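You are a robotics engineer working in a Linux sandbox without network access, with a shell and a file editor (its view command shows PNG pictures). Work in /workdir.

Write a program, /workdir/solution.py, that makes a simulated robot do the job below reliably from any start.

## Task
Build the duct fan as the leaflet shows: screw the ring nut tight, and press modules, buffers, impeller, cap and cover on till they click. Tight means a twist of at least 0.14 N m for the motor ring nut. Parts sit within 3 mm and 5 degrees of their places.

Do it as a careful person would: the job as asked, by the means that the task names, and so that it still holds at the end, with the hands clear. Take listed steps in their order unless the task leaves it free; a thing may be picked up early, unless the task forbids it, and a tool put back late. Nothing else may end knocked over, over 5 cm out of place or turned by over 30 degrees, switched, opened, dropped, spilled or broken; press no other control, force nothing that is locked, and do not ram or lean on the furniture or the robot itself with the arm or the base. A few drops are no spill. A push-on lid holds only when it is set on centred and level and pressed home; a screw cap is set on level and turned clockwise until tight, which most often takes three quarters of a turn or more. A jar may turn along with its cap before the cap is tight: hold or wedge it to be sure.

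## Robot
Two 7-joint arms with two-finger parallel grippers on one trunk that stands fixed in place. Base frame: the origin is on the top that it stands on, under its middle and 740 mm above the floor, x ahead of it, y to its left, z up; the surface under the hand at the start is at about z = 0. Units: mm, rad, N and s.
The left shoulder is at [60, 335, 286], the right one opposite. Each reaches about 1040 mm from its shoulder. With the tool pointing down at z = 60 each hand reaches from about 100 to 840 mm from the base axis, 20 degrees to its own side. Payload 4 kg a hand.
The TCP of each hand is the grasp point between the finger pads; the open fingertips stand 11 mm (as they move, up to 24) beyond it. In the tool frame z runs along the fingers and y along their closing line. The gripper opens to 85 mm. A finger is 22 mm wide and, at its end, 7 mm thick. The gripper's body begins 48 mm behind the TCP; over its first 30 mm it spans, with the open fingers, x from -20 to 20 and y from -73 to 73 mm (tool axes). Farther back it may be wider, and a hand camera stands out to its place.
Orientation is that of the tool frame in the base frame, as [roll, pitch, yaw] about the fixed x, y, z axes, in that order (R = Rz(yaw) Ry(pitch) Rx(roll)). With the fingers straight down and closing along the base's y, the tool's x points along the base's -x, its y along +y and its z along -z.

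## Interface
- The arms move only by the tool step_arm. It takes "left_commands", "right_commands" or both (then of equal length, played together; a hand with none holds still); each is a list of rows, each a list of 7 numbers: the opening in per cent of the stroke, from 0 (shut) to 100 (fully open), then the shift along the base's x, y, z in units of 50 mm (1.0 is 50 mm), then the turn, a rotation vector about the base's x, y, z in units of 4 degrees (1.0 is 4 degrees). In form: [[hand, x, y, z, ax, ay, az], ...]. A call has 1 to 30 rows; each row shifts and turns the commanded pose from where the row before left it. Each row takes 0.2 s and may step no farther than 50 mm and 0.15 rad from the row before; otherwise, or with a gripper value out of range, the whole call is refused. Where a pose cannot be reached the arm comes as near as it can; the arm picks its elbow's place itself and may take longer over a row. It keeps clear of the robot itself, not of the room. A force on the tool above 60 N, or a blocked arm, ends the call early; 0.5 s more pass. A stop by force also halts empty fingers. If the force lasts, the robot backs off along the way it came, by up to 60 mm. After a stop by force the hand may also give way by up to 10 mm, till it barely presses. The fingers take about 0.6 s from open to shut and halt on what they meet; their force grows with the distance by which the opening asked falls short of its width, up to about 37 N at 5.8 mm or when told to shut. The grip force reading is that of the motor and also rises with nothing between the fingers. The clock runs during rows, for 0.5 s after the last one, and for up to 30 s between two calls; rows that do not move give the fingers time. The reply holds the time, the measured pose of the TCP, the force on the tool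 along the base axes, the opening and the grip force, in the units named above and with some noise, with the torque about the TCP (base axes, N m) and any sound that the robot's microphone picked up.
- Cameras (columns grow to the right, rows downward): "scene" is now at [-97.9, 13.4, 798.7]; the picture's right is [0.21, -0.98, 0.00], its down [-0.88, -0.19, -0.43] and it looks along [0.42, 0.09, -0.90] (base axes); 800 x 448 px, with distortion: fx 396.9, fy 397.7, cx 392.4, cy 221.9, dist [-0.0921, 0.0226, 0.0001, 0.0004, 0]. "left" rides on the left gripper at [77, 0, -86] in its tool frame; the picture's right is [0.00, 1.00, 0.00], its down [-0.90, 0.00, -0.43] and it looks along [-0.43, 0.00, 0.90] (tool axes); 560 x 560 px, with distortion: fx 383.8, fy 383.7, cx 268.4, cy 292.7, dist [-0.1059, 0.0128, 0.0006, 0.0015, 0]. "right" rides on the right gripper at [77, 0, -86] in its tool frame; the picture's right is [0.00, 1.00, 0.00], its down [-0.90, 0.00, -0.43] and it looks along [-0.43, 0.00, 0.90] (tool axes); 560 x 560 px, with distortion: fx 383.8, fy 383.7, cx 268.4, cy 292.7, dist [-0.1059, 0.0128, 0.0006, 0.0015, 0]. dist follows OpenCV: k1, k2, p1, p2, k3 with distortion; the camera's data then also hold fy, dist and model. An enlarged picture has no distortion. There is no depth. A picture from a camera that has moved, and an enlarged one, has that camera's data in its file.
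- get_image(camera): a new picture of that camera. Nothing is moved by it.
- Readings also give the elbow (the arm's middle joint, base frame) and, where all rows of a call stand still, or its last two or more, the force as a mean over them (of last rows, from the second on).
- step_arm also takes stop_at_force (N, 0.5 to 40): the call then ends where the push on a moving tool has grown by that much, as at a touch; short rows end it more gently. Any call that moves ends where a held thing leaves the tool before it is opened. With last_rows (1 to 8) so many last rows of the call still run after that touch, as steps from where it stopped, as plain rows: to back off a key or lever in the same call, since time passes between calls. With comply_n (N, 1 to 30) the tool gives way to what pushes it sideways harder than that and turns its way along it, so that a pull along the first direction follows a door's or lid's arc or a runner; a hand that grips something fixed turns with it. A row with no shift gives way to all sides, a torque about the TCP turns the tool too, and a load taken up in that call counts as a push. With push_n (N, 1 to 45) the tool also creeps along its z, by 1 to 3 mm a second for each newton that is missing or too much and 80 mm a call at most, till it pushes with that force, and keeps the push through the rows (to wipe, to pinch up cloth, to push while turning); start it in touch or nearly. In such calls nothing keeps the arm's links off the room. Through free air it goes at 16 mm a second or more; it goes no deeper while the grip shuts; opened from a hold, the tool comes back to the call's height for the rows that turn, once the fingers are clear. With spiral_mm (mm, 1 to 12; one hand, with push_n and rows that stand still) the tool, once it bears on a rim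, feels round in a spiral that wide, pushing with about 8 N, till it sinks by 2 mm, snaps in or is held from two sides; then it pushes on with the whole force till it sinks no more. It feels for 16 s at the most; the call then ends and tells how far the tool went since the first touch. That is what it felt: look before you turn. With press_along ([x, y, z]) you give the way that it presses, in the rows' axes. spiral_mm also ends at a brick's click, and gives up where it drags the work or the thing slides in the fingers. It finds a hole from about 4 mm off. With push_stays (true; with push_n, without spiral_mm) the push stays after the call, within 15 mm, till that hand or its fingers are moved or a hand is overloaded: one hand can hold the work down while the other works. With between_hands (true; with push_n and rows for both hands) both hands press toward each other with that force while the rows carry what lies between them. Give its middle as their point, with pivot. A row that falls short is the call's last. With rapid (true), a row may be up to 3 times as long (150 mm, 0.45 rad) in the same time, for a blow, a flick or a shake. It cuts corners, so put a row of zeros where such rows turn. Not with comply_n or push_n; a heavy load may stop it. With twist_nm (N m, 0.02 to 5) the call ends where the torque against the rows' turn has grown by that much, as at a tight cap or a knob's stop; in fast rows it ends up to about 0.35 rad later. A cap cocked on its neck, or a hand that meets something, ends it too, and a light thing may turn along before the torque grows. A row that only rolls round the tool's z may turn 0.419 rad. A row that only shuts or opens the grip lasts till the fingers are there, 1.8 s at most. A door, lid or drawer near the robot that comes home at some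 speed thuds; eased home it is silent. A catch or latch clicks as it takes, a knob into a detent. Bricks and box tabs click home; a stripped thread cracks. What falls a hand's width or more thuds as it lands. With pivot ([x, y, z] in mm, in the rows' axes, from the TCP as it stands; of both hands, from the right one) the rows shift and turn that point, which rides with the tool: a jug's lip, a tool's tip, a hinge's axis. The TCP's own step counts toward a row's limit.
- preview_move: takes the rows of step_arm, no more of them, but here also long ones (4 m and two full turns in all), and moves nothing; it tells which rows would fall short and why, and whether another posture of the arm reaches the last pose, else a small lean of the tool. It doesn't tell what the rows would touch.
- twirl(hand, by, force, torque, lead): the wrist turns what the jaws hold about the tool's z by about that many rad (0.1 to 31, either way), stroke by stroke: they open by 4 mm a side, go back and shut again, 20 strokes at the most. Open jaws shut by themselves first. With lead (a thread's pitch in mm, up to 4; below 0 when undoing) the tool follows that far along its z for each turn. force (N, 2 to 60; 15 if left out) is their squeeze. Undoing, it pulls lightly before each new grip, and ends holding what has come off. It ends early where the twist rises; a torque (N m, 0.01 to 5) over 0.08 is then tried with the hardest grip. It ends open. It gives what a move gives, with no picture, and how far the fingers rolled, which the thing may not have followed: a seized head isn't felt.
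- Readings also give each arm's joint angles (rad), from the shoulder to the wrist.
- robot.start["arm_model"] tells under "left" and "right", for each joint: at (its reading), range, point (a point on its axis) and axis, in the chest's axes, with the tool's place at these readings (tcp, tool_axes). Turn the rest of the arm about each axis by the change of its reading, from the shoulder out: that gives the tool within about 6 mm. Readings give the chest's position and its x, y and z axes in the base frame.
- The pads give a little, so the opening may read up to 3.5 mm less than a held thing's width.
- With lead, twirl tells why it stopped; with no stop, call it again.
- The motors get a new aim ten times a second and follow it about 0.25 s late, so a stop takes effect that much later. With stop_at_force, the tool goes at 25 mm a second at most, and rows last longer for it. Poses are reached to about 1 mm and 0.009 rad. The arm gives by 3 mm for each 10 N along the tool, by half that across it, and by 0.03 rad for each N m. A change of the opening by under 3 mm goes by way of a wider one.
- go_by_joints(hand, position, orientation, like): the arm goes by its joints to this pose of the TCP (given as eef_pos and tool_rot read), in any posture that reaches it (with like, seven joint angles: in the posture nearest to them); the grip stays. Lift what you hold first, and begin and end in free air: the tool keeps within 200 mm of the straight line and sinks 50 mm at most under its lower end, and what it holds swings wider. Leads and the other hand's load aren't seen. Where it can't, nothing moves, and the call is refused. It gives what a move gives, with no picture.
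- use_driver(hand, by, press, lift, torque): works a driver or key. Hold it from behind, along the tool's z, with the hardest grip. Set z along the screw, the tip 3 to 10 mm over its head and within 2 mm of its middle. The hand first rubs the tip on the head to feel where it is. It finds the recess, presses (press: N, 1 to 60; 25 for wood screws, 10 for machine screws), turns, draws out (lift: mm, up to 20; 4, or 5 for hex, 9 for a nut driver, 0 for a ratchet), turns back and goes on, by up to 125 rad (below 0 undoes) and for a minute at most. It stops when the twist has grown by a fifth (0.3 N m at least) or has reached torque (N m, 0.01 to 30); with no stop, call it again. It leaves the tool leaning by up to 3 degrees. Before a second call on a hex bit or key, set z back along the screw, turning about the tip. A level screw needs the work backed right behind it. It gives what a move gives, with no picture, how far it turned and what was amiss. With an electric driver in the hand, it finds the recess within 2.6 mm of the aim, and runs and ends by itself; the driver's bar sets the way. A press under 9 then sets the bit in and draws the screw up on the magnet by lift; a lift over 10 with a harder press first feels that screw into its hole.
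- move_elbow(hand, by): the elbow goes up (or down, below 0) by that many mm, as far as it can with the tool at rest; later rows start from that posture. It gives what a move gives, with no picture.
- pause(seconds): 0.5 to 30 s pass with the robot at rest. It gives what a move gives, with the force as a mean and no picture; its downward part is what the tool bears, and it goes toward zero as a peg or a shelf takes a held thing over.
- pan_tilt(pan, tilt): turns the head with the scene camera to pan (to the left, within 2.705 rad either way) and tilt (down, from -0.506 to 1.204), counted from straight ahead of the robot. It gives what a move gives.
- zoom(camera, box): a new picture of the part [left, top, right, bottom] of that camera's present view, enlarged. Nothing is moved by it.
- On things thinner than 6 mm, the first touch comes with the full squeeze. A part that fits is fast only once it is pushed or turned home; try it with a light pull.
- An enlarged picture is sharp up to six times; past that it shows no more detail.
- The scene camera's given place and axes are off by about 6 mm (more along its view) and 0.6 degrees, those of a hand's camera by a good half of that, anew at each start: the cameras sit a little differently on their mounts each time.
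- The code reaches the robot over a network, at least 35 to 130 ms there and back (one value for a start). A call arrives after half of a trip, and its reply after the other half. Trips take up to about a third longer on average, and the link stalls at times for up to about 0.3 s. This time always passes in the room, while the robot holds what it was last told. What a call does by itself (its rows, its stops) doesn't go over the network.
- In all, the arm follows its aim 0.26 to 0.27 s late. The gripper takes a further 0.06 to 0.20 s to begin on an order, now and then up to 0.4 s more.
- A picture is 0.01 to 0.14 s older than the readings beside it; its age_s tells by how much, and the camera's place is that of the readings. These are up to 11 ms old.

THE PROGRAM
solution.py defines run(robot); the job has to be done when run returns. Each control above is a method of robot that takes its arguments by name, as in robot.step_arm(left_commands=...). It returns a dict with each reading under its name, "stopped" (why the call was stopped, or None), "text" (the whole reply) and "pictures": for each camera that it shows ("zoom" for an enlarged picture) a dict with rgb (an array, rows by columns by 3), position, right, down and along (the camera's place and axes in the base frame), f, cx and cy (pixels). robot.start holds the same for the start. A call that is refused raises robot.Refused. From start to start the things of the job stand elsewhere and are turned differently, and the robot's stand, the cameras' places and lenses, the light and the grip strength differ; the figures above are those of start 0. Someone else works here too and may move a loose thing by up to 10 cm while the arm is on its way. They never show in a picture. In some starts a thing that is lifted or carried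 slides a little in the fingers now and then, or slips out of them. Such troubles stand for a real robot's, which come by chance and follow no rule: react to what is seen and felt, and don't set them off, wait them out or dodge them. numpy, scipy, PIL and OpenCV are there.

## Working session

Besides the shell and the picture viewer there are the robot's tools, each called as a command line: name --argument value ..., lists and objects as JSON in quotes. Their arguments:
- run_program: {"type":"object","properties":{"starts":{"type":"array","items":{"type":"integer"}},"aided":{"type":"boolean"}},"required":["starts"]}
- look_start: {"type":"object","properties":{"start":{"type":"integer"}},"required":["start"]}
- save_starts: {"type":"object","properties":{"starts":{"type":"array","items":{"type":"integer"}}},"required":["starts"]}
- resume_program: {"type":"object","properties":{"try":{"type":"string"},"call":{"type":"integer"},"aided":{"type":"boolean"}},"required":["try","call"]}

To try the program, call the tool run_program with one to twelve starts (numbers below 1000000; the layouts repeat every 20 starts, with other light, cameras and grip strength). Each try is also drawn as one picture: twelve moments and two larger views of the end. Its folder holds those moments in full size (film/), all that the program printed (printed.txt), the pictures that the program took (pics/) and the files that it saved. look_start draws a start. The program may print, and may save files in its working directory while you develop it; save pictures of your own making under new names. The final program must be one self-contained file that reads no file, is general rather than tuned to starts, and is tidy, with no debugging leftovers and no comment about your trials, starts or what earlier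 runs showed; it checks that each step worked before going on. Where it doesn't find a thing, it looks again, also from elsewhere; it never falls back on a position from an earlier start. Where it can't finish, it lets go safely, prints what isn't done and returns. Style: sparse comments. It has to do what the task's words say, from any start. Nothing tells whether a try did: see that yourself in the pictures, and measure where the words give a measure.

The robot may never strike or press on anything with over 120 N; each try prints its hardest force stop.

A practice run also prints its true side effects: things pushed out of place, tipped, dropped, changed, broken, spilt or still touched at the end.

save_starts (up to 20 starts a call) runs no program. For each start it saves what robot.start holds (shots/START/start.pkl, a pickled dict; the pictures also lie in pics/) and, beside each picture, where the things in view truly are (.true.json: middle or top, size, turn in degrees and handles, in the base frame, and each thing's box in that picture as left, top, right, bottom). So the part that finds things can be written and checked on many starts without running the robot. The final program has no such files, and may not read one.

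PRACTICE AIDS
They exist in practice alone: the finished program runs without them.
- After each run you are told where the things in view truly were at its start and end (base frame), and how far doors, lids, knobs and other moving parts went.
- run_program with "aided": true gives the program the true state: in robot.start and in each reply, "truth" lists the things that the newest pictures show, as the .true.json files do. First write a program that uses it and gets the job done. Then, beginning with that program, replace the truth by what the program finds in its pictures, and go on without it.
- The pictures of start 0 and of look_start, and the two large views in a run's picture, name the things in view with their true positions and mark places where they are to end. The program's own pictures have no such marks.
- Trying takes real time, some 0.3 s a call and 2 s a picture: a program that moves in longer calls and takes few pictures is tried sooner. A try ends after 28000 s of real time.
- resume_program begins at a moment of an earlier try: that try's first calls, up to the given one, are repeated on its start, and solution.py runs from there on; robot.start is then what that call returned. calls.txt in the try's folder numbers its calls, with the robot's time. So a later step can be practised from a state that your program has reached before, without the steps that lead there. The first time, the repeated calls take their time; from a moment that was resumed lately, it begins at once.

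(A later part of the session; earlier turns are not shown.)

View /workdir/runs/051_start208/film.png

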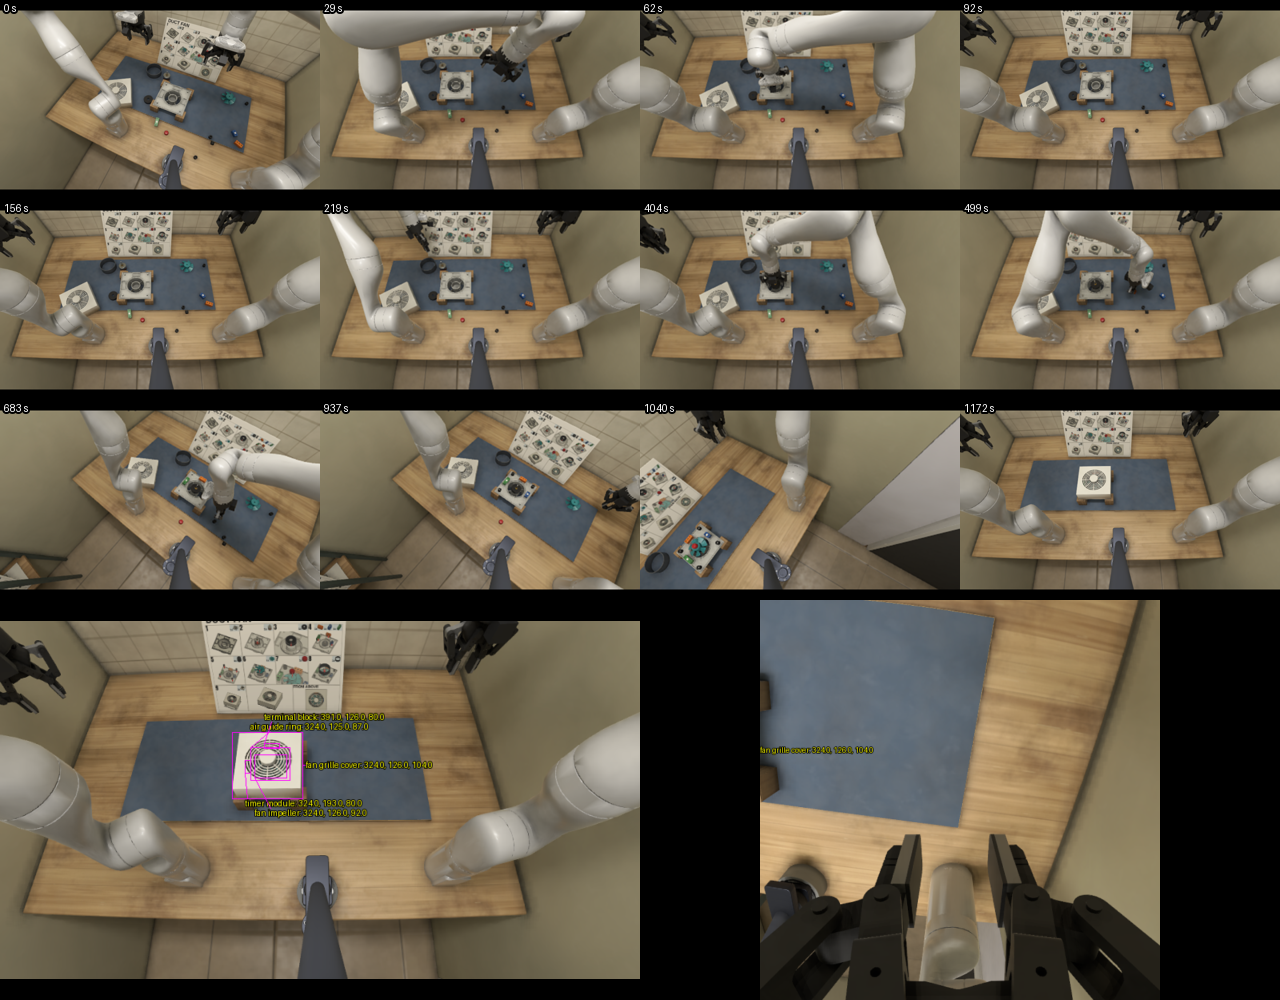

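run_program --starts '[213,214,215,216,217,218]'

```text
start 213: the program ran to its end; ended at 1080 s after 584 calls; force stops 0; side effects: none; picture: runs/052_start213/film.png
truly, at the start (base frame, mm): fan motor middle [172.0, -255.0, 44.0], turned 77.0 degrees; air guide ring middle [475.0, 195.0, 28.0], turned -90.0 degrees; motor ring nut middle [452.0, 103.0, 16.0], turned -177.0 degrees; timer module middle [262.0, -342.0, 21.0], turned 143.0 degrees; humidity module middle [204.0, -8.0, 21.0], turned 23.0 degrees; terminal block middle [547.0, -306.0, 21.0], turned 144.0 degrees; rubber buffer middle [476.0, -132.0, 17.0], turned -145.0 degrees; rubber buffer middle [424.0, -95.0, 17.0], turned 74.0 degrees; rubber buffer middle [199.0, -336.0, 17.0], turned -45.0 degrees; rubber buffer middle [353.0, -361.0, 17.0], turned 162.0 degrees; fan impeller middle [443.0, -404.0, 21.0], turned 88.0 degrees; shaft cap middle [239.0, 148.0, 17.0], turned -63.0 degrees; fan grille cover middle [324.0, 409.0, 45.0], turned 69.0 degrees; duct fan leaflet middle [673.0, 4.0, 133.0], turned -91.0 degrees; fan housing middle [325.0, 25.0, 44.0], turned -90.0 degrees; duct fan work board middle [375.0, 25.0, 34.0], turned -90.0 degrees
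truly, at the end (base frame, mm): air guide ring middle [326.0, 25.0, 87.0], turned -90.0 degrees; motor ring nut middle [325.0, 26.0, 72.0], turned -8.0 degrees; timer module middle [325.0, 92.0, 80.0], turned 91.0 degrees; humidity module middle [325.0, -41.0, 80.0], turned 91.0 degrees; terminal block middle [392.0, 26.0, 80.0], turned -90.0 degrees; rubber buffer middle [259.0, -41.0, 76.0], turned -147.0 degrees; rubber buffer middle [259.0, 91.0, 76.0], turned 107.0 degrees; rubber buffer middle [391.0, 92.0, 76.0], turned -75.0 degrees; fan impeller middle [325.0, 25.0, 92.0], turned 97.0 degrees; fan grille cover middle [325.0, 25.0, 104.0], turned 0.0 degrees
Trying again: the part is not between the fingers.
Trying again: the impeller is no longer where it was.
Trying again: the part is not between the fingers.
The fan is built.

start 214: the program ran to its end; ended at 843 s after 455 calls; force stops 0; side effects: none; picture: runs/052_start214/film.png
truly, at the start (base frame, mm): fan motor middle [416.0, -433.0, 49.0], turned 168.0 degrees; air guide ring middle [454.0, 147.0, 28.0], turned -72.0 degrees; motor ring nut middle [335.0, 111.0, 16.0], turned -94.0 degrees; timer module middle [500.0, -103.0, 21.0], turned 80.0 degrees; humidity module middle [399.0, -245.0, 21.0], turned 10.0 degrees; terminal block middle [329.0, -272.0, 21.0], turned 37.0 degrees; rubber buffer middle [73.0, -238.0, 8.0], turned -160.0 degrees; rubber buffer middle [205.0, -258.0, 17.0], turned 143.0 degrees; rubber buffer middle [407.0, -185.0, 17.0], turned -14.0 degrees; rubber buffer middle [261.0, -325.0, 17.0], turned -9.0 degrees; fan impeller middle [475.0, -205.0, 21.0], turned -90.0 degrees; shaft cap middle [234.0, 204.0, 17.0], turned 12.0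 degrees; fan grille cover middle [337.0, 325.0, 45.0], turned 89.0 degrees; fan housing middle [325.0, -25.0, 44.0], turned -90.0 degrees; duct fan leaflet middle [675.0, -34.0, 133.0], turned -88.0 degrees; duct fan work board middle [375.0, -25.0, 34.0], turned -90.0 degrees
truly, at the end (base frame, mm): fan motor middle [325.0, -26.0, 72.0], turned -162.0 degrees; air guide ring middle [324.0, -26.0, 87.0], turned -116.0 degrees; motor ring nut middle [325.0, -26.0, 72.0], turned 137.0 degrees; timer module middle [325.0, 41.0, 80.0], turned 90.0 degrees; humidity module middle [325.0, -93.0, 80.0], turned 90.0 degrees; terminal block middle [392.0, -26.0, 80.0], turned 91.0 degrees; rubber buffer middle [259.0, 41.0, 76.0], turned -129.0 degrees; rubber buffer middle [391.0, -92.0, 76.0], turned 106.0 degrees; rubber buffer middle [259.0, -91.0, 76.0], turned 53.0 degrees; fan impeller middle [325.0, -26.0, 92.0], turned -64.0 degrees; shaft cap middle [325.0, -26.0, 112.0], turned 13.0 degrees; fan grille cover middle [325.0, -26.0, 104.0], turned 0.0 degrees
The fan is built.

start 215: the program ran to its end; ended at 1061 s after 551 calls; force stops 0; side effects: none; picture: runs/052_start215/film.png
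truly, at the start (base frame, mm): fan motor middle [68.0, -79.0, 40.0], turned 172.0 degrees; air guide ring middle [440.0, 145.0, 28.0], turned -174.0 degrees; motor ring nut middle [249.0, -255.0, 16.0], turned 10.0 degrees; timer module middle [266.0, -378.0, 21.0], turned 167.0 degrees; humidity module middle [322.0, -512.0, 21.0], turned -21.0 degrees; terminal block middle [539.0, -493.0, 12.0], turned -24.0 degrees; rubber buffer middle [404.0, -532.0, 17.0], turned 36.0 degrees; rubber buffer middle [212.0, -361.0, 17.0], turned -21.0 degrees; rubber buffer middle [312.0, -350.0, 17.0], turned 129.0 degrees; fan impeller middle [424.0, -340.0, 21.0], turned -131.0 degrees; shaft cap middle [488.0, -121.0, 17.0], turned 124.0 degrees; fan grille cover middle [157.0, 154.0, 45.0], turned 67.0 degrees; duct fan leaflet middle [627.0, -161.0, 133.0], turned -91.0 degrees; fan housing middle [275.0, -125.0, 44.0], turned -90.0 degrees; duct fan work board middle [325.0, -125.0, 34.0], turned -90.0 degrees
truly, at the end (base frame, mm): air guide ring middle [274.0, -126.0, 87.0], turned 171.0 degrees; motor ring nut middle [274.0, -126.0, 72.0], turned 95.0 degrees; timer module middle [274.0, -59.0, 80.0], turned -90.0 degrees; humidity module middle [274.0, -193.0, 80.0], turned 90.0 degrees; terminal block middle [341.0, -126.0, 80.0], turned 90.0 degrees; rubber buffer middle [208.0, -192.0, 76.0], turned 143.0 degrees; rubber buffer middle [208.0, -60.0, 76.0], turned 22.0 degrees; fan impeller middle [275.0, -126.0, 92.0], turned -38.0 degrees; shaft cap middle [275.0, -126.0, 112.0], turned 124.0 degrees; fan grille cover middle [274.0, -126.0, 104.0], turned 0.0 degrees
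Trying again: the rubber buffer does not go in.
The fan is built.

start 216: the program ran to its end; ended at 987 s after 497 calls; force stops 0; side effects: none; picture: runs/052_start216/film.png
truly, at the start (base frame, mm): fan motor middle [506.0, -47.0, 49.0], turned -134.0 degrees; air guide ring middle [505.0, 278.0, 28.0], turned -87.0 degrees; motor ring nut middle [490.0, -340.0, 16.0], turned 49.0 degrees; timer module middle [328.0, -169.0, 21.0], turned 125.0 degrees; humidity module middle [566.0, -360.0, 17.0], turned -124.0 degrees; terminal block middle [482.0, -421.0, 21.0], turned 84.0 degrees; rubber buffer middle [241.0, -249.0, 17.0], turned 136.0 degrees; rubber buffer middle [250.0, -411.0, 17.0], turned 17.0 degrees; rubber buffer middle [374.0, -365.0, 17.0], turned 6.0 degrees; rubber buffer middle [427.0, -405.0, 17.0], turned 35.0 degrees; fan impeller middle [465.0, -198.0, 21.0], turned -115.0 degrees; shaft cap middle [303.0, 186.0, 17.0], turned 19.0 degrees; fan grille cover middle [326.0, 434.0, 45.0], turned 165.0 degrees; fan housing middle [325.0, 25.0, 44.0], turned -90.0 degrees; duct fan leaflet middle [670.0, 25.0, 133.0], turned -90.0 degrees; duct fan work board middle [375.0, 25.0, 34.0], turned -90.0 degrees
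truly, at the end (base frame, mm): fan motor middle [324.0, 25.0, 72.0], turned -104.0 degrees; air guide ring middle [323.0, 25.0, 87.0], turned -161.0 degrees; motor ring nut middle [324.0, 25.0, 72.0], turned 49.0 degrees; timer module middle [324.0, 92.0, 80.0], turned 90.0 degrees; humidity module middle [324.0, -42.0, 80.0], turned -90.0 degrees; terminal block middle [391.0, 25.0, 80.0], turned 90.0 degrees; rubber buffer middle [390.0, 91.0, 76.0], turned 124.0 degrees; rubber buffer middle [258.0, 91.0, 76.0], turned -36.0 degrees; fan impeller middle [324.0, 25.0, 92.0], turned -97.0 degrees; shaft cap middle [324.0, 25.0, 112.0], turned 4.0 degrees; fan grille cover middle [324.0, 25.0, 104.0], turned 90.0 degrees
Trying again: the part is not between the fingers.
The fan is built.

start 217: the program ran to its end; ended at 908 s after 483 calls; force stops 0; side effects: none; picture: runs/052_start217/film.png
truly, at the start (base frame, mm): fan motor middle [518.0, 139.0, 49.0], turned -7.0 degrees; air guide ring middle [461.0, 341.0, 28.0], turned 158.0 degrees; motor ring nut middle [223.0, -219.0, 16.0], turned -32.0 degrees; timer module middle [475.0, -217.0, 21.0], turned 126.0 degrees; humidity module middle [473.0, -393.0, 21.0], turned 97.0 degrees; terminal block middle [144.0, -43.0, 12.0], turned 26.0 degrees; rubber buffer middle [311.0, -347.0, 17.0], turned 82.0 degrees; rubber buffer middle [375.0, -367.0, 17.0], turned 94.0 degrees; rubber buffer middle [383.0, -206.0, 17.0], turned -95.0 degrees; rubber buffer middle [501.0, -72.0, 17.0], turned 138.0 degrees; fan impeller middle [485.0, 41.0, 21.0], turned 97.0 degrees; shaft cap middle [384.0, 156.0, 17.0], turned -153.0 degrees; fan grille cover middle [263.0, 348.0, 45.0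], turned 165.0 degrees; fan housing middle [325.0, 25.0, 44.0], turned -90.0 degrees; duct fan work board middle [375.0, 25.0, 34.0], turned -90.0 degrees; duct fan leaflet middle [670.0, 25.0, 133.0], turned -90.0 degrees
truly, at the end (base frame, mm): fan motor middle [325.0, 26.0, 72.0], turned -53.0 degrees; air guide ring middle [325.0, 26.0, 87.0], turned 68.0 degrees; motor ring nut middle [324.0, 26.0, 72.0], turned -104.0 degrees; timer module middle [324.0, 93.0, 80.0], turned 90.0 degrees; humidity module middle [324.0, -41.0, 80.0], turned 90.0 degrees; terminal block middle [391.0, 26.0, 80.0], turned 90.0 degrees; rubber buffer middle [258.0, 92.0, 76.0], turned 83.0 degrees; rubber buffer middle [258.0, -40.0, 76.0], turned -97.0 degrees; rubber buffer middle [390.0, -40.0, 76.0], turned -102.0 degrees; fan impeller middle [325.0, 26.0, 92.0], turned 67.0 degrees; shaft cap middle [325.0, 26.0, 112.0], turned 176.0 degrees; fan grille cover middle [324.0, 26.0, 104.0], turned 180.0 degrees
Trying again: the part is not between the fingers.
The fan is built.

start 218: the program ran to its end; ended at 942 s after 516 calls; force stops 0; side effects: none; picture: runs/052_start218/film.png
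truly, at the start (base frame, mm): fan motor middle [479.0, -14.0, 49.0], turned -34.0 degrees; air guide ring middle [293.0, 130.0, 28.0], turned 173.0 degrees; motor ring nut middle [451.0, -100.0, 16.0], turned -106.0 degrees; timer module middle [295.0, -154.0, 21.0], turned -10.0 degrees; humidity module middle [328.0, -230.0, 21.0], turned -55.0 degrees; terminal block middle [338.0, -423.0, 21.0], turned -155.0 degrees; rubber buffer middle [227.0, -450.0, 17.0], turned -37.0 degrees; rubber buffer middle [502.0, -440.0, 17.0], turned -90.0 degrees; rubber buffer middle [131.0, -333.0, 8.0], turned 87.0 degrees; rubber buffer middle [256.0, -221.0, 17.0], turned -15.0 degrees; fan impeller middle [403.0, -318.0, 21.0], turned -166.0 degrees; shaft cap middle [194.0, 167.0, 17.0], turned -103.0 degrees; fan grille cover middle [316.0, 313.0, 45.0], turned -74.0 degrees; duct fan leaflet middle [620.0, -25.0, 133.0], turned -90.0 degrees; fan housing middle [275.0, -25.0, 44.0], turned -90.0 degrees; duct fan work board middle [325.0, -25.0, 34.0], turned -90.0 degrees
truly, at the end (base frame, mm): fan motor middle [275.0, -25.0, 72.0], turned 11.0 degrees; air guide ring middle [275.0, -25.0, 87.0], turned 173.0 degrees; motor ring nut middle [275.0, -25.0, 72.0], turned 151.0 degrees; timer module middle [275.0, 42.0, 80.0], turned 90.0 degrees; humidity module middle [275.0, -92.0, 80.0], turned -90.0 degrees; terminal block middle [342.0, -25.0, 80.0], turned -90.0 degrees; rubber buffer middle [209.0, 41.0, 76.0], turned 128.0 degrees; fan impeller middle [275.0, -25.0, 92.0], turned -70.0 degrees; fan grille cover middle [275.0, -25.0, 104.0], turned -180.0 degrees
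Trying again: the terminal block is no longer where it was.
The fan is built.
```

```bash
cd /workdir && ls -la solution.py && wc -l solution.py && python3 -m py_compile solution.py && echo compiled && grep -nE "truth|open\(|pickle|imwrite|DEV" solution.py | head; ls runs | tail -15; for d in runs/051_* runs/052_*; do echo "== $d"; cat $d/printed.txt | tail -12; done
```

```text
-rw-r--r-- 1 agent agent 90190 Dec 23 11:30 solution.py
1859 solution.py
compiled
952:    def open(self, width):
1592:            grasp.arm.open(grasp.opening)
1621:        arm.open(0)
1624:            arm.open(grasp.opening)
1633:        arm.open(2)
1670:        arm.open(arm.opening + PLAY)
1753:        arm.open(10)
1794:                arm.open(arm.opening + PLAY)
050_start184
050_start185
050_start186
051_start207
051_start208
051_start209
051_start210
051_start211
051_start212
052_start213
052_start214
052_start215
052_start216
052_start217
052_start218
== runs/051_start207
Trying again: the humidity module is no longer where it was.
Trying again: the part is not between the fingers.
Trying again: the part is not between the fingers.
The fan is built.
== runs/051_start208
The fan is built.
== runs/051_start209
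Trying again: the rubber buffer is no longer where it was.
The fan is built.
== runs/051_start210
The fan is built.
== runs/051_start211
Trying again: the motor is no longer where it was.
The fan is built.
== runs/051_start212
The fan is built.
== runs/052_start213
Trying again: the part is not between the fingers.
Trying again: the impeller is no longer where it was.
Trying again: the part is not between the fingers.
The fan is built.
== runs/052_start214
The fan is built.
== runs/052_start215
Trying again: the rubber buffer does not go in.
The fan is built.
== runs/052_start216
Trying again: the part is not between the fingers.
The fan is built.
== runs/052_start217
Trying again: the part is not between the fingers.
The fan is built.
== runs/052_start218
Trying again: the terminal block is no longer where it was.
The fan is built.
```

View /workdir/runs/052_start215/film.png

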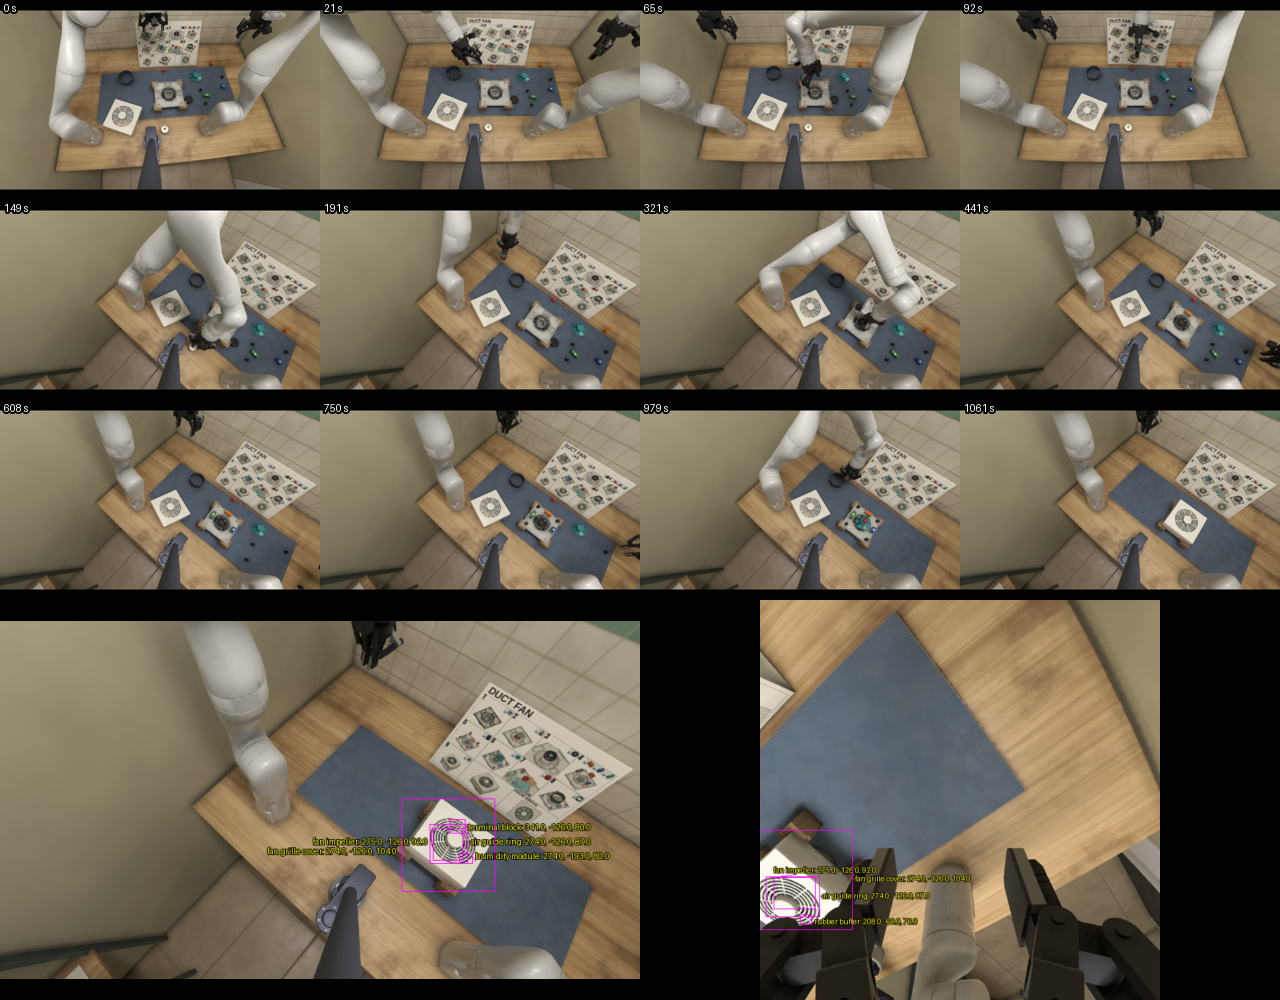

